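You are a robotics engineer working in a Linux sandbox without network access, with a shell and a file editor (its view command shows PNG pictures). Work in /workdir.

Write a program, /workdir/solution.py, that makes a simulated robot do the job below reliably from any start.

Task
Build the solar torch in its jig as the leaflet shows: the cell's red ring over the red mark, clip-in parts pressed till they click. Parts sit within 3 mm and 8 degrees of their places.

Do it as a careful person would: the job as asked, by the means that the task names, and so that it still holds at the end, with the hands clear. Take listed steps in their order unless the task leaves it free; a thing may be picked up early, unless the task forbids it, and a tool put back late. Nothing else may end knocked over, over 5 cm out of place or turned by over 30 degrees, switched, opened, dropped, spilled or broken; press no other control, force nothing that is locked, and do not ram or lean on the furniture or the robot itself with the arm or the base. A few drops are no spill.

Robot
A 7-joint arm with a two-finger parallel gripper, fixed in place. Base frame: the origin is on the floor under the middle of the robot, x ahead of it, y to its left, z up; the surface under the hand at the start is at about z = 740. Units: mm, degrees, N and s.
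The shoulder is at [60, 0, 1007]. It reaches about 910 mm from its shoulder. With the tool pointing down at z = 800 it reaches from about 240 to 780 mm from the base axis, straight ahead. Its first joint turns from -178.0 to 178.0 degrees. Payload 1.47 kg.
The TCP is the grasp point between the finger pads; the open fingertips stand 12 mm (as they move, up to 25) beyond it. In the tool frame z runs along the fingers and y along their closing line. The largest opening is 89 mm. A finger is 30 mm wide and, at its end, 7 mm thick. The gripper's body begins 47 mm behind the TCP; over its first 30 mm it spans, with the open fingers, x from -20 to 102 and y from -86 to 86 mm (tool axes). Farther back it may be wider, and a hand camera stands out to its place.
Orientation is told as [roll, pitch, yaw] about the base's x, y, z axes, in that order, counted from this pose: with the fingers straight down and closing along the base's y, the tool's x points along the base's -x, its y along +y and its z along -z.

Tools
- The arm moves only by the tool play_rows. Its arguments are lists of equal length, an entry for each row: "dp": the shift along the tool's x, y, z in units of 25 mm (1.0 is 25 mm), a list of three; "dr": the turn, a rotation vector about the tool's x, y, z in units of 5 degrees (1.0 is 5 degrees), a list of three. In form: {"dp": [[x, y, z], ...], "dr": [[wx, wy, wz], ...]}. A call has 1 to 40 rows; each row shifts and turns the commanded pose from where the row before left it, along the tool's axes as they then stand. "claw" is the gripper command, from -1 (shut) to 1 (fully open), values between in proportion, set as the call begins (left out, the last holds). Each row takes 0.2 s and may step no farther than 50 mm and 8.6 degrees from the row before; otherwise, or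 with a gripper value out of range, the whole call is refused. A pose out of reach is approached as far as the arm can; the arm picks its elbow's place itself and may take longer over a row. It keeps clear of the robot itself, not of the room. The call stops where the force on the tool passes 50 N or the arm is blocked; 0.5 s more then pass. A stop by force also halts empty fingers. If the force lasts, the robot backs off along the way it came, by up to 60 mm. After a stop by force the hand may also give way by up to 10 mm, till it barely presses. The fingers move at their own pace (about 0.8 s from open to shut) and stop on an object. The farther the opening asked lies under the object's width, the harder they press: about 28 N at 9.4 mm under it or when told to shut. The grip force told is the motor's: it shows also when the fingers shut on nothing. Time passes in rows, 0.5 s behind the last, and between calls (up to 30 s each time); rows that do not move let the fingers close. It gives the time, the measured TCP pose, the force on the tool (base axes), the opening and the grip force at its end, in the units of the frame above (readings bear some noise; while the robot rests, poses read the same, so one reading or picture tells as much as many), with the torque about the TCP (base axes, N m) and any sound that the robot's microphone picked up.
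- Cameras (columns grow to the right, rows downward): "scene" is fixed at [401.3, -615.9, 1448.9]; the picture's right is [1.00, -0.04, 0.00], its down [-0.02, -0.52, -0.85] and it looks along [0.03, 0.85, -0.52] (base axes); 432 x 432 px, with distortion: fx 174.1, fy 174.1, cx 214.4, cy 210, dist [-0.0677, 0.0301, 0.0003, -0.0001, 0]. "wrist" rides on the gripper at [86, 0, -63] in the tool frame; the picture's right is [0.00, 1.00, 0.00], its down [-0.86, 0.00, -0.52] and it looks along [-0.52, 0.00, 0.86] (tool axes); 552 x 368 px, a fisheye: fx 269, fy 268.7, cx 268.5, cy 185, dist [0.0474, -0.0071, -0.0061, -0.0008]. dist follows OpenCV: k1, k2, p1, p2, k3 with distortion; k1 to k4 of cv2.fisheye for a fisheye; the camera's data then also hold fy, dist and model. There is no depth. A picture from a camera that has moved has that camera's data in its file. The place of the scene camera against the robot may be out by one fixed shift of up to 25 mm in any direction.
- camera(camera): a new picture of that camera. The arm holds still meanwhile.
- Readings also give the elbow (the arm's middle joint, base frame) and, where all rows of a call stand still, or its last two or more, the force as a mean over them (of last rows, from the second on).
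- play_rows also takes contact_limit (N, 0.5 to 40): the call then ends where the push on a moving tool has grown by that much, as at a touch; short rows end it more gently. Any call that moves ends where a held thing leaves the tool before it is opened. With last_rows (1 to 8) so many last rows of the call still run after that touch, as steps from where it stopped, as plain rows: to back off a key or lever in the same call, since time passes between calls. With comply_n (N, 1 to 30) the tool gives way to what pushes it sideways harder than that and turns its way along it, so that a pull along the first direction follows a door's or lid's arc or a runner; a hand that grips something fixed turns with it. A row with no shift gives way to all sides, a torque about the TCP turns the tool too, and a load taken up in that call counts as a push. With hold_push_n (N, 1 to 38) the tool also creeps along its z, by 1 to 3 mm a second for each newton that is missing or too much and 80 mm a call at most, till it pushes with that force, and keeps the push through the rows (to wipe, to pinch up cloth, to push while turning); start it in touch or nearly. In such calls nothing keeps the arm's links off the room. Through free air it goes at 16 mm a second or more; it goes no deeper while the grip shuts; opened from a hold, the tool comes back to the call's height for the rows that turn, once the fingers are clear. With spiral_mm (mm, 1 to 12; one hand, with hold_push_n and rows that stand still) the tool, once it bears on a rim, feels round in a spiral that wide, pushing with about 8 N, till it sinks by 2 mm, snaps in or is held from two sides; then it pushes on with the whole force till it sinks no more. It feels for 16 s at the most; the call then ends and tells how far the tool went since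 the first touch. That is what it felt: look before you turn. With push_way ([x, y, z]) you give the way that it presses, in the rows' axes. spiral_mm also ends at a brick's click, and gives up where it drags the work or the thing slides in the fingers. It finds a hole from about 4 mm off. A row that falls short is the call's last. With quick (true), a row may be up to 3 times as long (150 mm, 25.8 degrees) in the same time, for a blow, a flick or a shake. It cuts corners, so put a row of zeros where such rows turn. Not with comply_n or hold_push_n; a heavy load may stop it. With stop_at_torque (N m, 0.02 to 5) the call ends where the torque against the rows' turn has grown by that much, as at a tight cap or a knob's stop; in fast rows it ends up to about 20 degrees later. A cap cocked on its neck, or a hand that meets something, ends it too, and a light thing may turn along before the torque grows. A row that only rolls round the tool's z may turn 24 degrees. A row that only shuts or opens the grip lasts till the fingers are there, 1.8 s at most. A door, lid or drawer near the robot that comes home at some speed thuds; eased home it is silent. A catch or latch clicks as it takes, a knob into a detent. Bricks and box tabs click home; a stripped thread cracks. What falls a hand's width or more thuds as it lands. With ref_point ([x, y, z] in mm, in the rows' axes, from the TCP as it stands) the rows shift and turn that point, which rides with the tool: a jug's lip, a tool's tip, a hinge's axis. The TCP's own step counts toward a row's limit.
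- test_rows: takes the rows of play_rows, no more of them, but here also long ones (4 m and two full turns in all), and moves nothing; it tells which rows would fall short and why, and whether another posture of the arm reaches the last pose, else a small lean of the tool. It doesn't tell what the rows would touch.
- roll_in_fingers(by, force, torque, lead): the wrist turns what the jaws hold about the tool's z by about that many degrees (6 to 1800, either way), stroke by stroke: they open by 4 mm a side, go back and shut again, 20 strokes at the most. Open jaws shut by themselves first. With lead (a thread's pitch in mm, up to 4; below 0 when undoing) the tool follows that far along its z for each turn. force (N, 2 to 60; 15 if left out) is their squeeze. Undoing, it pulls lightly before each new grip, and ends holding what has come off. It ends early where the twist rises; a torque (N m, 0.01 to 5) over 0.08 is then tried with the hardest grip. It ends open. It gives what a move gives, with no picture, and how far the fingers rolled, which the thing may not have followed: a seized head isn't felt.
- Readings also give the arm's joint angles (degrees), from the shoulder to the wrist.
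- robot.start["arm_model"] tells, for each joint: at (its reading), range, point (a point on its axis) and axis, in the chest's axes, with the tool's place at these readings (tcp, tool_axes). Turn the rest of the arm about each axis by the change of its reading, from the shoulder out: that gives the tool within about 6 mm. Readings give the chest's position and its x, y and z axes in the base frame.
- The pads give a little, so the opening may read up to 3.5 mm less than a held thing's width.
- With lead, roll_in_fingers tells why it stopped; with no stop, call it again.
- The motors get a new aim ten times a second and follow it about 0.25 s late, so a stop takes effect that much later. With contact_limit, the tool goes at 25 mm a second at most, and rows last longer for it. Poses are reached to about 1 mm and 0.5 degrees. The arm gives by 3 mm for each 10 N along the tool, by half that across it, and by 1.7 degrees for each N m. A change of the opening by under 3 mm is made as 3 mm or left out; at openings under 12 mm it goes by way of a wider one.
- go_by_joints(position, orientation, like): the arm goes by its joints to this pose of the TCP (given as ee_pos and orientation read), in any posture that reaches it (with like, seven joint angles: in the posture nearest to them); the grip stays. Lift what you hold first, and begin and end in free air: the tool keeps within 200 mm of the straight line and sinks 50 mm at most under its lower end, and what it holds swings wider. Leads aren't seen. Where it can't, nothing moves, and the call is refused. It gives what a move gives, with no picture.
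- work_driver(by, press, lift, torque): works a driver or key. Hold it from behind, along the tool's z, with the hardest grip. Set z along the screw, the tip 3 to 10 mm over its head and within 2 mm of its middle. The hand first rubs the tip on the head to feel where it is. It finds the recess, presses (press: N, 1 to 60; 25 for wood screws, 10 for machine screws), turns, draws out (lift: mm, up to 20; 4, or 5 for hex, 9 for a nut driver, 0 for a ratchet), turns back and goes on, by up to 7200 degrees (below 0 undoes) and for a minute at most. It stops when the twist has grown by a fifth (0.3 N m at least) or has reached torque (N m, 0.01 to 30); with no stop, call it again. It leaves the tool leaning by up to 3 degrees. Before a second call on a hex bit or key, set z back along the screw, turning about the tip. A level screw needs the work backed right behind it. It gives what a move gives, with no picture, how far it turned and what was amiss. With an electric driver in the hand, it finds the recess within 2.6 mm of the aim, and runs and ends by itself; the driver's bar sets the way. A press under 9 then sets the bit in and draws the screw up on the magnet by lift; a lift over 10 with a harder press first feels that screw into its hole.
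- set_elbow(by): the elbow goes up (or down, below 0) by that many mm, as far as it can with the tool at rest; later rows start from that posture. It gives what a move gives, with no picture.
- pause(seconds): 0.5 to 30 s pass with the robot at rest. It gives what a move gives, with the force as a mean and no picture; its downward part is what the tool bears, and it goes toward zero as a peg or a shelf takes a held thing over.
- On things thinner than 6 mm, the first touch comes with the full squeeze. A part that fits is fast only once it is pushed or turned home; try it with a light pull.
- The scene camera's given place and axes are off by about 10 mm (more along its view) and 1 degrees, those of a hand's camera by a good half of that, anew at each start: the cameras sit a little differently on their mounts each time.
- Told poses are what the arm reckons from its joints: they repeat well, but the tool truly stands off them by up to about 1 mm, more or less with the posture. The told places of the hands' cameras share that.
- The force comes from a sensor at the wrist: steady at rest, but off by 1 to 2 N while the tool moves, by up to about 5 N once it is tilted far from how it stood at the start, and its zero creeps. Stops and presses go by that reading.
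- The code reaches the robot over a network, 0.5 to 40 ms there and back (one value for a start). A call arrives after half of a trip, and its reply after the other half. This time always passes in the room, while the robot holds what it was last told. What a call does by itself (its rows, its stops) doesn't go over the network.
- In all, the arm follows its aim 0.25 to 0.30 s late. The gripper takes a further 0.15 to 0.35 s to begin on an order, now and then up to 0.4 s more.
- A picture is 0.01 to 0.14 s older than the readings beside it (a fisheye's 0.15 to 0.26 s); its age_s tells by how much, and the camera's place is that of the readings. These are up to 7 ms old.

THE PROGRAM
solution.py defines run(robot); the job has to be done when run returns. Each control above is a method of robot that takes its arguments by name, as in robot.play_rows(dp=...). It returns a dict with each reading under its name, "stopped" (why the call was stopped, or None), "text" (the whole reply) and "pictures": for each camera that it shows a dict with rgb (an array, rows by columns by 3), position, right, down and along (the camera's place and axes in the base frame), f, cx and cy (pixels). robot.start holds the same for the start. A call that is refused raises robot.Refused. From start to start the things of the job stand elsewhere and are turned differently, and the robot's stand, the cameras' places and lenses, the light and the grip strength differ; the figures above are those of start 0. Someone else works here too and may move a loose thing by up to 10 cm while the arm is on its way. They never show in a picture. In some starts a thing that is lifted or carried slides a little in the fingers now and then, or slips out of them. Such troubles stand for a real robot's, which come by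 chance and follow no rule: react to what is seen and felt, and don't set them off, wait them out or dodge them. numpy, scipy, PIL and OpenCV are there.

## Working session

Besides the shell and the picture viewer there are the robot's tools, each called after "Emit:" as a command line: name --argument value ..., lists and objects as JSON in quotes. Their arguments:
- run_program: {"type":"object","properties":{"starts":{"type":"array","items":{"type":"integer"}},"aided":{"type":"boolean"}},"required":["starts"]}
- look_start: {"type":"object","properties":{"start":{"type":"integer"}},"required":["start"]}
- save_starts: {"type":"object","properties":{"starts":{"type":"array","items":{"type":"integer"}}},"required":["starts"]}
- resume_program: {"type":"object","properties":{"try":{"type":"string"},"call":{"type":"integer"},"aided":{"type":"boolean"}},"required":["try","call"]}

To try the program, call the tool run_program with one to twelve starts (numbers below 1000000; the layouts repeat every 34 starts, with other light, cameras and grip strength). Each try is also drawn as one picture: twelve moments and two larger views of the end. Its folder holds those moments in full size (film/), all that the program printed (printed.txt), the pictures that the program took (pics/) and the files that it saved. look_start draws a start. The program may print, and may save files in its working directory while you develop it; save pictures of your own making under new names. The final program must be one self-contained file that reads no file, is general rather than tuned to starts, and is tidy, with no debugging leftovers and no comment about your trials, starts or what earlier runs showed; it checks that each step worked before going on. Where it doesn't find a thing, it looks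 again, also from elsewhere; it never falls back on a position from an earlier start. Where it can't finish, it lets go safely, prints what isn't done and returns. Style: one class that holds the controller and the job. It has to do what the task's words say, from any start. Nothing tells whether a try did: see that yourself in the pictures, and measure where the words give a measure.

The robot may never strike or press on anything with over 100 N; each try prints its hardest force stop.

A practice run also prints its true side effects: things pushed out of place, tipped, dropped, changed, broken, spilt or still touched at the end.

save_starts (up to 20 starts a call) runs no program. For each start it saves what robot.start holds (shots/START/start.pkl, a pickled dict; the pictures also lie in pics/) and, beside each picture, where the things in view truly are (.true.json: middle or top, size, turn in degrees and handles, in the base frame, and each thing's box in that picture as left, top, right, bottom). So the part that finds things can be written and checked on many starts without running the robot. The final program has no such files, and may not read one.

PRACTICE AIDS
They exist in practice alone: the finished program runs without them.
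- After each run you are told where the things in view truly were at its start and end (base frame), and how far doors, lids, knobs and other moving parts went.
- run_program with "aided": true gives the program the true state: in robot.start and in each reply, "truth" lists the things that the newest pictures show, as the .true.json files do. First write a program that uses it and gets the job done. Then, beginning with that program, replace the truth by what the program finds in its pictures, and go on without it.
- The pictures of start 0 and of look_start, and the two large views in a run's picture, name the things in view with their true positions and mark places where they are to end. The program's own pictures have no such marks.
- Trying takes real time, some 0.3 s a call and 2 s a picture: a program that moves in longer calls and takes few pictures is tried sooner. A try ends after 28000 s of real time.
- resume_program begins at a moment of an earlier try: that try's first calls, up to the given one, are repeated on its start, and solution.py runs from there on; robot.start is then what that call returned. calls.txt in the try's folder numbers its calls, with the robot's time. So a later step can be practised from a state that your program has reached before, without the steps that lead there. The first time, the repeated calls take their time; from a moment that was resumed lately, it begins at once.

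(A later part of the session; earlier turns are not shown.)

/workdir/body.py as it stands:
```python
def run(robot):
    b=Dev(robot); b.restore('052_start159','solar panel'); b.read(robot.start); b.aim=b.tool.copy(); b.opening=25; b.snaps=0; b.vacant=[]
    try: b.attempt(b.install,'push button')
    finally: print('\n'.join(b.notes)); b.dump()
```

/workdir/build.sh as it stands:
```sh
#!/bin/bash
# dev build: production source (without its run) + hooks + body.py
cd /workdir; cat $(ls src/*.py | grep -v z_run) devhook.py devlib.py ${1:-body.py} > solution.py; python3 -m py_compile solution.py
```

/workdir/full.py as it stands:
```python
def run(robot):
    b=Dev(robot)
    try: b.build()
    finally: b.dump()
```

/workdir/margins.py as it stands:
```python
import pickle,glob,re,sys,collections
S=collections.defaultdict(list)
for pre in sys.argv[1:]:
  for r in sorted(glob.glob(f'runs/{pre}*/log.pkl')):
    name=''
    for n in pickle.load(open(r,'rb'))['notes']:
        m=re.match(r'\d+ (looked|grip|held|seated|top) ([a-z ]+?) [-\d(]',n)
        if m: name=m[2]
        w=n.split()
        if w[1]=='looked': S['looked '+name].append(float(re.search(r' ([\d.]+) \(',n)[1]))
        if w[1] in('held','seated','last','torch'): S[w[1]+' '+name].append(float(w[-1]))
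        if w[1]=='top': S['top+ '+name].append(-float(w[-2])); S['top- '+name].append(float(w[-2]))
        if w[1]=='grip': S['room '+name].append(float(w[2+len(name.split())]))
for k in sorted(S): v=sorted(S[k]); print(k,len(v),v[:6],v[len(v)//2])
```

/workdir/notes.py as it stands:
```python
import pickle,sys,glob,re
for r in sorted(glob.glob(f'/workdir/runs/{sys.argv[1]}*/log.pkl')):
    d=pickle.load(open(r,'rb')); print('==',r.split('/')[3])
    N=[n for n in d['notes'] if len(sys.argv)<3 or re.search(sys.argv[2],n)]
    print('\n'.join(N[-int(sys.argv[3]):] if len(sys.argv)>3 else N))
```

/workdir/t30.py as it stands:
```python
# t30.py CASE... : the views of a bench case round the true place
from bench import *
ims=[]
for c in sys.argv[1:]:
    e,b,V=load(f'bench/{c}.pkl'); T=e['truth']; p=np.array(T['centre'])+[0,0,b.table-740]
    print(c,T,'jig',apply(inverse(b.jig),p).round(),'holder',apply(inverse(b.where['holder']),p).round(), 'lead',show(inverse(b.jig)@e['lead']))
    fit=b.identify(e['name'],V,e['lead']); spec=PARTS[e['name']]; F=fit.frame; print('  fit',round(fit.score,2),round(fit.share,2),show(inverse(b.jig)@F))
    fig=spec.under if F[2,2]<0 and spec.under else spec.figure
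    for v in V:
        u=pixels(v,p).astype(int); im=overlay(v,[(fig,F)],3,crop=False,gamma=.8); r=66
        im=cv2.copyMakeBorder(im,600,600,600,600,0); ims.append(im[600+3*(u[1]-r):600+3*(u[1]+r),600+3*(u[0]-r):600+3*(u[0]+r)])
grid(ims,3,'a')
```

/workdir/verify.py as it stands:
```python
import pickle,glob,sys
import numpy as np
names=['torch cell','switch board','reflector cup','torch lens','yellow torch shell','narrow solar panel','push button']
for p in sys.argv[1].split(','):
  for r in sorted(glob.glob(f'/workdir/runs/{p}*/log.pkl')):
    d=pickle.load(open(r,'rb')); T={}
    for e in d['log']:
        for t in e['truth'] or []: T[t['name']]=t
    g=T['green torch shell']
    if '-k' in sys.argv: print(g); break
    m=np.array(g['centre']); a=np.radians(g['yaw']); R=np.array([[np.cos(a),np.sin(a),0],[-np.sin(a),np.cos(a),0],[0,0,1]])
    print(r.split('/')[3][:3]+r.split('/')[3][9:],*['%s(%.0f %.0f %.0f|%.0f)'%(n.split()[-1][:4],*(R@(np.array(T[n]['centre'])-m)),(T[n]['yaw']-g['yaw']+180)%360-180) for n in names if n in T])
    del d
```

```bash
cd /workdir && sed -i 's/r=66/r=int(os.environ.get("R",66))/' t30.py && R=150 python3 t30.py green_033_6_87 && python3 -c "
import cv2;i=cv2.imread('/workdir/v/a.png');cv2.imwrite('/workdir/v/a.png',cv2.resize(i,None,fx=.45,fy=.45,interpolation=cv2.INTER_AREA))"; ./build.sh full.py
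```

```text
green_033_6_87 {'name': 'green torch shell', 'centre': [509.0, 23.0, 764.0], 'size': [166.0, 54.0, 30.0], 'yaw': -8.0, 'tilt': 52, 'foot_top_z': [726.0, 802.0]} jig [-45. -48.  24.] holder [ -33. -196.   24.] lead [-42.4 -51.   24.5] yaw 82.00 pitch -5.00 roll 29.80
  fit 0.4 0.33 [-51.71 -36.7   35.48] yaw -94.29 pitch 1.00 roll 68.52
```

View /workdir/v/a.png

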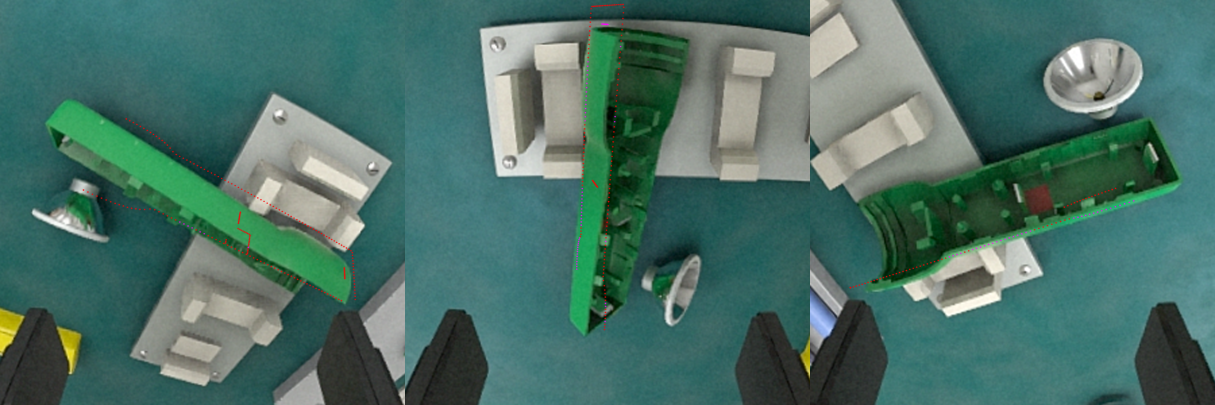

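Emit:
run_program --starts '[186,187,188,189,190,191,192,193]' --aided true

```text
start 186: the program ran to its end; ended at 727 s after 361 calls; force stops 0; side effects: none; picture: runs/056_start186/film.png
truly, at the start (base frame, mm): green torch shell middle [322.0, -611.0, 751.0], turned -90.0 degrees; switch board middle [147.0, -694.0, 769.0], turned 176.0 degrees; reflector cup middle [70.0, -572.0, 753.0], turned -140.0 degrees; torch lens middle [39.0, -679.0, 766.0], turned 176.0 degrees; torch cell middle [220.0, -655.0, 758.0], turned -4.0 degrees; yellow torch shell middle [-2.0, -499.0, 753.0], turned -74.0 degrees; narrow solar panel middle [217.0, -701.0, 764.0], turned 176.0 degrees; push button middle [376.0, -624.0, 745.0], turned 35.0 degrees; mirror disc middle [486.0, -472.0, 748.0], turned -180.0 degrees; lantern globe middle [568.0, -472.0, 777.0], turned 180.0 degrees; light bar middle [504.0, -567.0, 769.0], turned -180.0 degrees; light bar middle [546.0, -567.0, 769.0], turned -180.0 degrees; thumb bolt middle [501.0, -673.0, 814.0], turned -180.0 degrees; lamp core middle [643.0, -472.0, 759.0], turned -172.0 degrees; light bar holder middle [567.0, -567.0, 749.0], turned -180.0 degrees; thumb bolt middle [553.0, -673.0, 814.0], turned -180.0 degrees
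truly, at the end (base frame, mm): green torch shell middle [177.0, -506.0, 768.0], turned 180.0 degrees; yellow torch shell middle [177.0, -506.0, 793.0], turned 180.0 degrees; narrow solar panel middle [214.0, -507.0, 799.0], turned -180.0 degrees; push button middle [163.0, -506.0, 802.0], turned -81.0 degrees; torch parts holder middle [143.0, -674.0, 759.0], turned 176.0 degrees; blue terminal block middle [-129.0, -502.0, 755.0], turned 180.0 degrees; relay middle [-130.0, -557.0, 761.0], turned 180.0 degrees; mirror disc middle [486.0, -472.0, 748.0], turned -180.0 degrees; torch leaflet middle [108.0, -849.0, 873.0], turned -180.0 degrees; capacitor middle [-130.0, -612.0, 765.0], turned -180.0 degrees; light bar middle [504.0, -567.0, 769.0], turned -180.0 degrees; thumb bolt middle [501.0, -673.0, 814.0], turned -180.0 degrees; yellow fuse middle [-179.0, -502.0, 755.0], turned 180.0 degrees; grey terminal block middle [-179.0, -557.0, 755.0], turned 180.0 degrees; light bar middle [546.0, -567.0, 769.0], turned -180.0 degrees; component holder middle [-180.0, -557.0, 746.0], turned -180.0 degrees
The torch is built.

start 187: the program ran to its end; ended at 623 s after 308 calls; force stops 0; side effects: none; picture: runs/056_start187/film.png
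truly, at the start (base frame, mm): green torch shell middle [625.0, 167.0, 751.0], turned 30.0 degrees; switch board middle [725.0, -39.0, 769.0], turned -91.0 degrees; reflector cup middle [663.0, -262.0, 753.0], turned -158.0 degrees; torch cell middle [682.0, 32.0, 758.0], turned 89.0 degrees; yellow torch shell middle [528.0, -200.0, 753.0], turned -39.0 degrees; narrow solar panel middle [729.0, 31.0, 764.0], turned -91.0 degrees; mirror disc middle [522.0, 286.0, 748.0], turned -90.0 degrees; lantern globe middle [522.0, 368.0, 777.0], turned -90.0 degrees; light bar middle [617.0, 305.0, 769.0], turned -90.0 degrees
truly, at the end (base frame, mm): green torch shell middle [557.0, -22.0, 768.0], turned -90.0 degrees; yellow torch shell middle [557.0, -22.0, 793.0], turned -90.0 degrees; narrow solar panel middle [557.0, 15.0, 799.0], turned -90.0 degrees; push button middle [557.0, -37.0, 802.0], turned -54.0 degrees; torch parts holder middle [705.0, -43.0, 759.0], turned -91.0 degrees; torch leaflet middle [894.0, -58.0, 873.0], turned -88.0 degrees; blue terminal block middle [552.0, -329.0, 755.0], turned -90.0 degrees; relay middle [607.0, -329.0, 761.0], turned -90.0 degrees; mirror disc middle [522.0, 286.0, 748.0], turned -90.0 degrees; capacitor middle [662.0, -329.0, 765.0], turned -90.0 degrees; light bar middle [617.0, 305.0, 769.0], turned -90.0 degrees; thumb bolt middle [723.0, 302.0, 814.0], turned -90.0 degrees; grey terminal block middle [607.0, -379.0, 755.0], turned -90.0 degrees; component holder middle [607.0, -379.0, 746.0], turned -90.0 degrees; light bar middle [617.0, 347.0, 769.0], turned -90.0 degrees; capacitor middle [662.0, -379.0, 765.0], turned 90.0 degrees
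The torch is built.

start 188: the program ran to its end; ended at 987 s after 460 calls; force stops 0; side effects: none; picture: runs/056_start188/film.png
truly, at the start (base frame, mm): green torch shell middle [534.0, 248.0, 751.0], turned -3.0 degrees; switch board middle [697.0, 74.0, 769.0], turned -87.0 degrees; reflector cup middle [567.0, 105.0, 761.0], turned -110.0 degrees; torch lens middle [693.0, -35.0, 766.0], turned -87.0 degrees; torch cell middle [649.0, 142.0, 758.0], turned 93.0 degrees; yellow torch shell middle [521.0, -119.0, 753.0], turned -17.0 degrees; narrow solar panel middle [696.0, 144.0, 764.0], turned -87.0 degrees; push button middle [679.0, 301.0, 745.0], turned -151.0 degrees; yellow fuse middle [552.0, -279.0, 755.0], turned -90.0 degrees; blue terminal block middle [552.0, -229.0, 755.0], turned -90.0 degrees; green terminal block middle [552.0, -329.0, 755.0], turned 90.0 degrees; relay middle [607.0, -229.0, 761.0], turned -90.0 degrees; relay middle [607.0, -329.0, 761.0], turned 90.0 degrees; grey terminal block middle [607.0, -279.0, 755.0], turned -90.0 degrees; component holder middle [607.0, -279.0, 746.0], turned -90.0 degrees; capacitor middle [662.0, -279.0, 765.0], turned 90.0 degrees
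truly, at the end (base frame, mm): green torch shell middle [558.0, 78.0, 768.0], turned -90.0 degrees; yellow torch shell middle [558.0, 78.0, 793.0], turned -90.0 degrees; narrow solar panel middle [558.0, 115.0, 799.0], turned -90.0 degrees; push button middle [558.0, 64.0, 802.0], turned 99.0 degrees; torch parts holder middle [677.0, 68.0, 759.0], turned -87.0 degrees; torch leaflet middle [868.0, 98.0, 873.0], turned -86.0 degrees; mirror disc middle [522.0, 386.0, 748.0], turned -90.0 degrees; light bar middle [617.0, 405.0, 769.0], turned -90.0 degrees; thumb bolt middle [723.0, 402.0, 814.0], turned -90.0 degrees; light bar middle [617.0, 447.0, 769.0], turned -90.0 degrees; component holder middle [607.0, -279.0, 746.0], turned -90.0 degrees; lantern globe middle [522.0, 468.0, 777.0], turned -90.0 degrees; thumb bolt middle [723.0, 454.0, 814.0], turned -90.0 degrees; light bar holder middle [617.0, 468.0, 749.0], turned -90.0 degrees; light bar middle [617.0, 489.0, 769.0], turned -90.0 degrees
Trying again: stopped in row 10: the held thing left the tool; the commanded pose is now the measured one.
Trying again: stopped in row 8: the held thing left the tool; the commanded pose is now the measured one.
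Trying again: stopped in row 8: the held thing left the tool; the commanded pose is now the measured one.
The torch is built.

start 189: the program ran to its end; ended at 676 s after 339 calls; force stops 0; side effects: none; picture: runs/056_start189/film.png
truly, at the start (base frame, mm): green torch shell middle [551.0, 391.0, 751.0], turned 16.0 degrees; switch board middle [701.0, 178.0, 769.0], turned -90.0 degrees; reflector cup middle [560.0, -51.0, 753.0], turned -116.0 degrees; torch lens middle [694.0, 68.0, 766.0], turned -90.0 degrees; torch cell middle [657.0, 247.0, 758.0], turned 90.0 degrees; yellow torch shell middle [607.0, 6.0, 753.0], turned 3.0 degrees; narrow solar panel middle [703.0, 248.0, 764.0], turned -90.0 degrees; push button middle [593.0, 101.0, 753.0], turned -150.0 degrees; mirror disc middle [522.0, 486.0, 748.0], turned -90.0 degrees; lantern globe middle [522.0, 568.0, 777.0], turned -90.0 degrees; light bar middle [617.0, 505.0, 769.0], turned -90.0 degrees; thumb bolt middle [723.0, 502.0, 814.0], turned -90.0 degrees; light bar middle [617.0, 547.0, 769.0], turned -90.0 degrees; torch parts holder middle [681.0, 172.0, 759.0], turned -90.0 degrees; light bar holder middle [617.0, 568.0, 749.0], turned -90.0 degrees; light bar middle [617.0, 589.0, 769.0], turned -90.0 degrees
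truly, at the end (base frame, mm): green torch shell middle [558.0, 178.0, 768.0], turned -90.0 degrees; yellow torch shell middle [558.0, 178.0, 793.0], turned -90.0 degrees; narrow solar panel middle [557.0, 215.0, 799.0], turned -89.0 degrees; push button middle [558.0, 164.0, 802.0], turned 178.0 degrees; torch parts holder middle [682.0, 172.0, 759.0], turned -90.0 degrees; torch leaflet middle [879.0, 230.0, 873.0], turned -89.0 degrees; blue terminal block middle [552.0, -129.0, 755.0], turned -90.0 degrees; relay middle [607.0, -129.0, 761.0], turned -90.0 degrees; mirror disc middle [522.0, 486.0, 748.0], turned -90.0 degrees; capacitor middle [662.0, -129.0, 765.0], turned -90.0 degrees; light bar middle [617.0, 505.0, 769.0], turned -90.0 degrees; thumb bolt middle [723.0, 502.0, 814.0], turned -90.0 degrees; grey terminal block middle [607.0, -179.0, 755.0], turned -90.0 degrees; light bar middle [617.0, 547.0, 769.0], turned -90.0 degrees; component holder middle [607.0, -179.0, 746.0], turned -90.0 degrees; capacitor middle [662.0, -179.0, 765.0], turned 90.0 degrees
The torch is built.

start 190: the program ran to its end; ended at 692 s after 338 calls; force stops 0; side effects: none; picture: runs/056_start190/film.png
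truly, at the start (base frame, mm): green torch shell middle [634.0, 159.0, 751.0], turned 2.0 degrees; switch board middle [769.0, -70.0, 769.0], turned -92.0 degrees; reflector cup middle [661.0, 6.0, 753.0], turned -45.0 degrees; torch lens middle [758.0, -179.0, 766.0], turned -92.0 degrees; torch cell middle [727.0, 1.0, 758.0], turned 88.0 degrees; yellow torch shell middle [451.0, -119.0, 753.0], turned -6.0 degrees; narrow solar panel middle [773.0, 0.0, 764.0], turned -92.0 degrees
truly, at the end (base frame, mm): green torch shell middle [607.0, -22.0, 768.0], turned -90.0 degrees; yellow torch shell middle [607.0, -22.0, 793.0], turned -90.0 degrees; narrow solar panel middle [607.0, 15.0, 799.0], turned -90.0 degrees; push button middle [607.0, -37.0, 802.0], turned 99.0 degrees; torch parts holder middle [749.0, -75.0, 759.0], turned -92.0 degrees; torch leaflet middle [935.0, -15.0, 873.0], turned -93.0 degrees; mirror disc middle [572.0, 286.0, 748.0], turned -90.0 degrees; light bar middle [667.0, 305.0, 769.0], turned -90.0 degrees; thumb bolt middle [773.0, 302.0, 814.0], turned -90.0 degrees; light bar middle [667.0, 347.0, 769.0], turned -90.0 degrees; component holder middle [657.0, -379.0, 746.0], turned -90.0 degrees; lantern globe middle [572.0, 368.0, 777.0], turned -90.0 degrees; thumb bolt middle [773.0, 354.0, 814.0], turned -90.0 degrees; light bar holder middle [667.0, 368.0, 749.0], turned -90.0 degrees; light bar middle [667.0, 389.0, 769.0], turned -90.0 degrees
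The torch is built.

start 191: the program ran to its end; ended at 837 s after 412 calls; force stops 0; side effects: none; picture: runs/056_start191/film.png
truly, at the start (base frame, mm): green torch shell middle [393.0, -569.0, 751.0], turned -107.0 degrees; switch board middle [173.0, -643.0, 769.0], turned 175.0 degrees; reflector cup middle [51.0, -558.0, 753.0], turned 170.0 degrees; torch lens middle [65.0, -625.0, 766.0], turned 175.0 degrees; torch cell middle [247.0, -605.0, 758.0], turned -5.0 degrees; yellow torch shell middle [-37.0, -614.0, 753.0], turned -97.0 degrees; narrow solar panel middle [243.0, -651.0, 764.0], turned 175.0 degrees; push button middle [109.0, -641.0, 760.0], turned -115.0 degrees; torch parts holder middle [170.0, -622.0, 759.0], turned 175.0 degrees; mirror disc middle [486.0, -472.0, 748.0], turned -180.0 degrees; light bar middle [504.0, -567.0, 769.0], turned -180.0 degrees; thumb bolt middle [501.0, -673.0, 814.0], turned -180.0 degrees; blue terminal block middle [-129.0, -502.0, 755.0], turned 180.0 degrees; lantern globe middle [568.0, -472.0, 777.0], turned 180.0 degrees; relay middle [-130.0, -557.0, 761.0], turned 180.0 degrees; torch leaflet middle [147.0, -825.0, 873.0], turned -177.0 degrees
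truly, at the end (base frame, mm): green torch shell middle [178.0, -508.0, 768.0], turned 180.0 degrees; yellow torch shell middle [178.0, -508.0, 793.0], turned 180.0 degrees; narrow solar panel middle [215.0, -508.0, 799.0], turned -180.0 degrees; push button middle [164.0, -508.0, 802.0], turned -6.0 degrees; torch parts holder middle [170.0, -622.0, 759.0], turned 175.0 degrees; torch leaflet middle [147.0, -825.0, 873.0], turned -177.0 degrees; blue terminal block middle [-129.0, -502.0, 755.0], turned 180.0 degrees; relay middle [-130.0, -557.0, 761.0], turned 180.0 degrees; mirror disc middle [486.0, -472.0, 748.0], turned -180.0 degrees; capacitor middle [-130.0, -612.0, 765.0], turned -180.0 degrees; light bar middle [504.0, -567.0, 769.0], turned -180.0 degrees; thumb bolt middle [501.0, -673.0, 814.0], turned -180.0 degrees; yellow fuse middle [-179.0, -502.0, 755.0], turned 180.0 degrees; grey terminal block middle [-179.0, -557.0, 755.0], turned 180.0 degrees; light bar middle [546.0, -567.0, 769.0], turned -180.0 degrees; component holder middle [-180.0, -557.0, 746.0], turned -180.0 degrees
Trying again: the fingers did not get hold of the push button.
The torch is built.

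start 192: the program ran to its end; ended at 824 s after 399 calls; force stops 0; side effects: none; picture: runs/056_start192/film.png
truly, at the start (base frame, mm): green torch shell middle [607.0, 341.0, 751.0], turned 14.0 degrees; switch board middle [756.0, 133.0, 769.0], turned -88.0 degrees; reflector cup middle [671.0, 84.0, 757.0], turned 154.0 degrees; torch lens middle [751.0, 24.0, 766.0], turned -88.0 degrees; torch cell middle [710.0, 202.0, 758.0], turned 92.0 degrees; yellow torch shell middle [584.0, -44.0, 753.0], turned 1.0 degrees; narrow solar panel middle [756.0, 203.0, 764.0], turned -88.0 degrees; blue terminal block middle [602.0, -179.0, 755.0], turned -90.0 degrees; yellow fuse middle [602.0, -229.0, 755.0], turned -90.0 degrees; green terminal block middle [602.0, -279.0, 755.0], turned 90.0 degrees; relay middle [657.0, -179.0, 761.0], turned -90.0 degrees; grey terminal block middle [657.0, -229.0, 755.0], turned -90.0 degrees; relay middle [657.0, -279.0, 761.0], turned 90.0 degrees; component holder middle [657.0, -229.0, 746.0], turned -90.0 degrees; capacitor middle [712.0, -179.0, 765.0], turned -90.0 degrees; capacitor middle [712.0, -229.0, 765.0], turned 90.0 degrees
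truly, at the end (base frame, mm): green torch shell middle [607.0, 128.0, 768.0], turned -90.0 degrees; yellow torch shell middle [607.0, 128.0, 793.0], turned -90.0 degrees; narrow solar panel middle [607.0, 165.0, 799.0], turned -90.0 degrees; push button middle [607.0, 114.0, 802.0], turned -163.0 degrees; torch parts holder middle [736.0, 128.0, 759.0], turned -88.0 degrees; blue terminal block middle [602.0, -179.0, 755.0], turned -90.0 degrees; torch leaflet middle [943.0, 64.0, 873.0], turned -90.0 degrees; relay middle [657.0, -179.0, 761.0], turned -90.0 degrees; mirror disc middle [572.0, 436.0, 748.0], turned -90.0 degrees; capacitor middle [712.0, -179.0, 765.0], turned -90.0 degrees; light bar middle [667.0, 455.0, 769.0], turned -90.0 degrees; thumb bolt middle [773.0, 452.0, 814.0], turned -90.0 degrees; light bar middle [667.0, 497.0, 769.0], turned -90.0 degrees; component holder middle [657.0, -229.0, 746.0], turned -90.0 degrees; capacitor middle [712.0, -229.0, 765.0], turned 90.0 degrees; lantern globe middle [572.0, 518.0, 777.0], turned -90.0 degrees
Trying again: stopped in row 5: the held thing left the tool; the commanded pose is now the measured one.
The torch is built.

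start 193: the program ran to its end; ended at 740 s after 374 calls; force stops 0; side effects: none; picture: runs/056_start193/film.png
truly, at the start (base frame, mm): green torch shell middle [237.0, -568.0, 751.0], turned -104.0 degrees; switch board middle [24.0, -678.0, 769.0], turned -171.0 degrees; reflector cup middle [109.0, -451.0, 753.0], turned 9.0 degrees; torch lens middle [-85.0, -688.0, 766.0], turned -171.0 degrees; torch cell middle [86.0, -623.0, 758.0], turned 9.0 degrees; yellow torch shell middle [-179.0, -631.0, 753.0], turned 100.0 degrees; narrow solar panel middle [93.0, -669.0, 764.0], turned -171.0 degrees; push button middle [-72.0, -534.0, 753.0], turned -105.0 degrees; mirror disc middle [336.0, -472.0, 748.0], turned -180.0 degrees; lantern globe middle [418.0, -472.0, 777.0], turned 180.0 degrees; light bar middle [354.0, -567.0, 769.0], turned -180.0 degrees; light bar middle [396.0, -567.0, 769.0], turned -180.0 degrees; thumb bolt middle [351.0, -673.0, 814.0], turned -180.0 degrees; light bar middle [438.0, -567.0, 769.0], turned -180.0 degrees; light bar holder middle [417.0, -567.0, 749.0], turned -180.0 degrees; lamp core middle [493.0, -472.0, 759.0], turned -172.0 degrees
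truly, at the end (base frame, mm): green torch shell middle [28.0, -508.0, 768.0], turned 180.0 degrees; yellow torch shell middle [28.0, -508.0, 793.0], turned -179.0 degrees; narrow solar panel middle [65.0, -507.0, 799.0], turned -180.0 degrees; push button middle [14.0, -508.0, 802.0], turned 90.0 degrees; torch parts holder middle [16.0, -659.0, 759.0], turned -171.0 degrees; torch leaflet middle [45.0, -847.0, 873.0], turned 179.0 degrees; mirror disc middle [336.0, -472.0, 748.0], turned -180.0 degrees; light bar middle [354.0, -567.0, 769.0], turned -180.0 degrees; thumb bolt middle [351.0, -673.0, 814.0], turned -180.0 degrees; light bar middle [396.0, -567.0, 769.0], turned -180.0 degrees; component holder middle [-330.0, -557.0, 746.0], turned -180.0 degrees; capacitor middle [-330.0, -612.0, 765.0], turned 0.0 degrees; lantern globe middle [418.0, -472.0, 777.0], turned 180.0 degrees; thumb bolt middle [403.0, -673.0, 814.0], turned -180.0 degrees; light bar holder middle [417.0, -567.0, 749.0], turned -180.0 degrees; light bar middle [438.0, -567.0, 769.0], turned -180.0 degrees
The torch is built.
```

```bash
cd /workdir && cp -r src src_bak_056; python3 verify.py 056; python3 margins.py 056 | grep -E 'lens|switch|solar|button'; python3 notes.py 056 'lowered|grip lens' | grep -A2 'grip lens' | grep -v '^--' | cut -c1-70; python3 notes.py 056_start191 'button|!!'; python3 notes.py 056_start188 '!!|looked'
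```

```text
056186 cell(-40 1 6|0) boar(14 0 18|0) cup(57 0 12|-1) lens(76 1 12|0) shel(0 0 25|0) pane(-37 1 31|0) butt(14 0 34|99)
056187 cell(-40 0 6|0) boar(14 -0 18|0) cup(57 -0 12|0) lens(76 -0 12|179) shel(0 0 25|0) pane(-37 0 31|0) butt(15 -0 34|36)
056188 cell(-40 0 6|0) boar(14 -0 18|0) cup(57 -0 12|0) lens(75 -0 12|-180) shel(0 0 25|0) pane(-37 0 31|0) butt(14 -0 34|-171)
056189 cell(-40 0 6|0) boar(15 -0 18|0) cup(56 -0 12|0) lens(77 -0 12|0) shel(0 0 25|0) pane(-37 -1 31|1) butt(14 -0 34|-92)
056190 cell(-40 0 6|0) boar(16 -0 18|0) cup(58 -0 12|0) lens(76 -0 12|-180) shel(0 0 25|0) pane(-37 0 31|0) butt(15 -0 34|-171)
056191 cell(-40 -0 6|-1) boar(14 0 18|0) cup(57 0 12|0) lens(75 0 12|0) shel(0 0 25|0) pane(-37 -0 31|0) butt(14 0 34|174)
056192 cell(-40 1 6|0) boar(14 -0 18|0) cup(57 -0 12|0) lens(75 -0 12|0) shel(0 0 25|0) pane(-37 0 31|0) butt(14 -0 34|-73)
056193 cell(-40 -0 6|1) boar(14 0 18|-1) cup(57 0 12|0) lens(75 0 12|-179) shel(0 0 25|1) pane(-37 -1 31|0) butt(14 0 34|-90)
held lens 12 [0.63, 0.64, 0.67, 0.69, 0.78, 0.83] 0.84
held push button 8 [0.8, 0.8, 0.8, 0.8, 0.8, 0.8] 0.8
held solar panel 8 [0.85, 0.88, 0.89, 0.93, 0.97, 0.97] 0.97
held switch board 8 [0.41, 0.47, 0.51, 0.54, 0.55, 0.6] 0.55
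last lens 8 [0.7, 0.7, 0.72, 0.77, 0.81, 0.86] 0.81
last push button 13 [0.91, 0.96, 0.99, 1.0, 1.0, 1.0] 1.0
last solar panel 8 [0.87, 0.89, 0.89, 0.9, 0.91, 0.95] 0.91
last switch board 10 [0.82, 0.87, 0.91, 0.92, 0.94, 0.94] 0.94
looked lens 8 [0.8, 0.8, 0.8, 0.83, 0.84, 0.85] 0.84
looked push button 15 [0.79, 0.82, 0.9, 0.92, 0.94, 0.94] 0.96
looked solar panel 8 [0.75, 0.79, 0.84, 0.89, 0.91, 0.91] 0.91
looked switch board 14 [0.89, 0.91, 0.92, 0.92, 0.92, 0.93] 1.0
room lens 8 [2.5, 2.5, 2.5, 2.5, 2.5, 2.5] 2.5
room push button 13 [2.0, 2.4, 2.5, 2.5, 2.5, 2.5] 2.5
room solar panel 8 [2.5, 2.5, 2.5, 2.5, 2.5, 2.5] 2.5
room switch board 10 [2.5, 2.5, 2.5, 2.5, 2.5, 2.5] 2.5
seated lens 8 [0.74, 0.92, 0.93, 0.95, 0.96, 1.0] 0.96
seated push button 8 [0.91, 0.94, 0.96, 0.97, 0.98, 0.99] 0.98
seated solar panel 8 [0.72, 0.73, 0.81, 0.82, 0.91, 0.92] 0.91
seated switch board 8 [0.92, 0.96, 0.96, 0.97, 0.97, 0.99] 0.97
top+ lens 16 [-0.1, 0.1, 0.1, 0.1, 0.2, 0.3] 0.4
top+ push button 8 [-0.1, -0.0, 0.1, 0.1, 0.2, 0.2] 0.2
top+ solar panel 8 [-0.0, 0.1, 0.1, 0.1, 0.3, 0.3] 0.3
top- lens 16 [-0.7, -0.7, -0.7, -0.6, -0.6, -0.5] -0.3
top- push button 8 [-0.2, -0.2, -0.2, -0.2, -0.1, -0.1] -0.1
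top- solar panel 8 [-0.3, -0.3, -0.3, -0.3, -0.1, -0.1] -0.1
torch lens 8 [0.83, 0.84, 0.85, 0.89, 0.9, 0.93] 0.9
torch push button 8 [0.44, 0.47, 0.48, 0.48, 0.48, 0.48] 0.48
torch solar panel 8 [0.41, 0.41, 0.43, 0.43, 0.44, 0.44] 0.44
torch switch board 8 [0.82, 0.82, 0.82, 0.83, 0.85, 0.86] 0.85
201 grip lens 2.5 0.2 True 46 58 (11.4 0.0 19.8 y180.0 p-0.0 r180.0) 0
217 lowered 0 0 (-0.1 0.5 3.9 y0.3 p0.1 r0.1) 0.0 None
256 lowered 0 0 (-0.3 -0.2 1.1 y-0.0 p-0.1 r0.2) 3.9 None
157 grip lens 2.5 0.2 True 46 58 (11.4 0.0 19.8 y180.0 p-0.0 r180.0) 0
177 lowered 0 0 (-0.5 0.2 3.6 y-0.0 p0.1 r0.0) 0.2 None
216 lowered 0 0 (0.1 -0.3 1.5 y-0.2 p0.2 r-0.1) 4.6 None
271 grip lens 2.5 0.2 True 46 58 (11.4 0.0 19.8 y180.0 p-0.0 r180.0) 0
291 lowered 0 0 (-0.2 -0.2 7.9 y0.1 p-0.1 r0.2) 4.5 None
299 lowered 1 0 (0.7 0.3 7.9 y-0.1 p0.2 r-0.1) 4.4 None
185 grip lens 2.5 0.2 True 46 58 (11.4 0.0 19.8 y-180.0 p-0.0 r180.0) 
202 lowered 0 0 (-0.3 0.5 3.8 y-0.2 p0.0 r0.0) -0.0 None
239 lowered 0 0 (0.3 0.4 1.2 y0.2 p0.2 r-0.1) 4.1 None
186 grip lens 2.5 0.2 True 46 58 (11.4 0.0 19.8 y180.0 p-0.0 r-179.9) 
202 lowered 0 0 (-0.5 0.0 3.1 y0.3 p0.2 r0.1) 0.1 None
243 lowered 0 0 (0.2 1.1 1.3 y0.0 p-0.1 r0.1) 4.0 None
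199 grip lens 2.5 0.2 True 46 58 (11.4 0.0 19.8 y-180.0 p-0.0 r180.0) 
217 lowered 0 0 (0.0 0.2 4.2 y0.2 p-0.2 r0.0) 0.1 None
256 lowered 0 0 (-0.0 0.3 1.3 y0.3 p0.0 r0.1) 4.1 None
244 grip lens 2.5 0.2 True 46 58 (11.4 -0.0 19.8 y180.0 p-0.0 r180.0) 
262 lowered 0 0 (0.1 0.0 4.0 y0.2 p-0.1 r0.0) 0.3 None
299 lowered 0 0 (-0.2 0.6 1.5 y0.2 p0.1 r-0.1) 4.1 None
219 grip lens 2.5 0.2 True 46 58 (11.4 0.0 19.8 y180.0 p-0.0 r180.0) 0
235 lowered 0 0 (-0.3 0.2 8.1 y0.1 p0.1 r0.2) 4.3 None
242 lowered 1 0 (0.9 -0.1 8.0 y0.2 p-0.1 r-0.1) 4.2 None
== 056_start191
313 looked push button 0.82 (68.0 134.5 14.3 y0.0 p-0.0 r0.0)
317 grip push button 2.4 22.8 False 13 25 (4.8 0.0 34.4 y0.0 p-15.0 r180.0) 15
328 !! Miss the fingers did not get hold of the push button
336 looked push button 0.94 (69.3 135.4 15.9 y-0.7 p6.0 r-18.8)
342 looked push button 0.97 (71.2 134.6 16.7 y140.1 p29.0 r13.1)
353 grip push button 2.0 29.6 False 13 19 (-20.8 -0.0 23.8 y180.0 p30.0 r-180.0) 19
379 looked push button 0.96 (-0.5 -112.5 1.3 y0.1 p-0.1 r-0.3)
379 grip push button 2.5 0.0 True 13 25 (0.0 0.0 28.6 y-0.0 p0.0 r180.0) 0
390 held push button 1.1 0.0 0.8
407 top push button 1.1 -0.1 1
411 seated push button (0.5 0.3 -0.1 y0.0 p0.1 r0.0) 1.0
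== 056_start188
33 looked reflector 0.75 (-17.7 6.6 27.8 y-20.3 p-31.6 r0.0)
62 looked green shell 0.95 (-170.4 -24.8 22.5 y87.3 p-4.2 r0.0)
85 looked cell 0.95 (-65.0 92.0 18.0 y-177.4 p-0.0 r0.0)
96 !! Miss stopped in row 10: the held thing left the tool; the commanded pose is now the measured one
103 looked cell 0.94 (-68.1 53.2 9.0 y-1.6 p0.3 r0.0)
109 looked cell 0.96 (-68.0 53.1 9.2 y-1.7 p0.0 r0.0)
141 looked cell 0.95 (-88.1 -107.6 9.4 y179.7 p0.3 r0.0)
176 looked switch board 0.99 (3.0 139.8 22.0 y2.4 p-0.0 r0.0)
188 !! Miss stopped in row 8: the held thing left the tool; the commanded pose is now the measured one
195 looked switch board 0.92 (8.7 76.4 13.3 y-178.3 p0.2 r0.2)
201 looked switch board 0.89 (8.5 76.2 13.1 y1.3 p0.3 r-0.4)
207 looked switch board 0.92 (8.7 76.2 13.3 y1.0 p-0.1 r-0.4)
235 looked reflector 0.86 (-0.0 -112.2 19.5 y-179.6 p-31.6 r0.0)
271 looked lens 0.8 (112.3 136.9 26.0 y2.6 p-0.0 r0.0)
323 looked yellow shell 0.67 (196.9 -35.5 0.0 y73.3 p-0.0 r0.0)
362 looked solar panel 0.91 (-66.8 138.5 22.0 y2.6 p-0.0 r0.0)
404 looked push button 0.96 (-223.4 121.2 -0.3 y-0.0 p-0.0 r0.0)
413 !! Miss stopped in row 8: the held thing left the tool; the commanded pose is now the measured one
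421 looked push button 1.0 (-223.8 121.3 -0.4 y95.3 p0.9 r6.8)
427 looked push button 1.0 (-223.2 121.6 -0.5 y95.2 p0.2 r0.9)
```

```bash
cd /workdir && ls && wc -l src/*.py && cat mkfinal.py build.sh
```

```text
_S.py
__pycache__
ba.py
bench
bench.py
body.py
build.sh
cand.py
cand_lens.pk
col.py
cs.py
dev.py
devhook.py
devlib.py
drops.py
dropview.py
ed.py
explib.py
final.py
full.py
geo.py
lk.py
margins.py
meas.py
mkbench.py
mkfinal.py
mont.py
near.py
notes.py
o1.txt
o2.txt
oor.py
p.out
pics
post.py
refine.py
refl_true.pkl
res.py
runs
seg.sh
shots
show.py
sl.py
slips.py
solution.py
src
src_bak_033
src_bak_037
src_bak_048
src_bak_051
src_bak_054
src_bak_056
st.py
st2.py
start0
survey_body.txt
t1.py
t10.py
t11.py
t12.py
t13.py
t14.py
t15.py
t16.py
t17.py
t18.py
t19.py
t2.py
t20.py
t21.py
t22.py
t23.py
t24.pk
t24.py
t25.pk
t25.py
t26.py
t27.py
t28.py
t29.py
t3.py
t30.py
t31.py
t32.py
t33.py
t34.py
t35.py
t36.py
t37.py
t38.py
t39.py
t4.py
t5.py
t6.py
t7.py
t8.py
t9.py
tr.py
two.py
unused.py
v
verify.py
  250 src/a_head.py
  297 src/b_shapes.py
  187 src/c_parts.py
  269 src/d_ctrl.py
  381 src/e_survey.py
  288 src/f_handle.py
  115 src/g_job.py
    4 src/z_run.py
 1791 total
import glob,re
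s=''.join(open(f).read() for f in sorted(glob.glob('/workdir/src/*.py')))
s=s.replace('    def note(self, *words):\n        pass\n\n','')
s=re.sub(r'(?m)^ +self\.note\(.*\n','',s)
open('/workdir/final.py','w').write(s)
for k,l in enumerate(s.split('\n')):
    if len(l)>120: print(k+1,len(l),l.strip()[:70])
#!/bin/bash
# dev build: production source (without its run) + hooks + body.py
cd /workdir; cat $(ls src/*.py | grep -v z_run) devhook.py devlib.py ${1:-body.py} > solution.py; python3 -m py_compile solution.py
```

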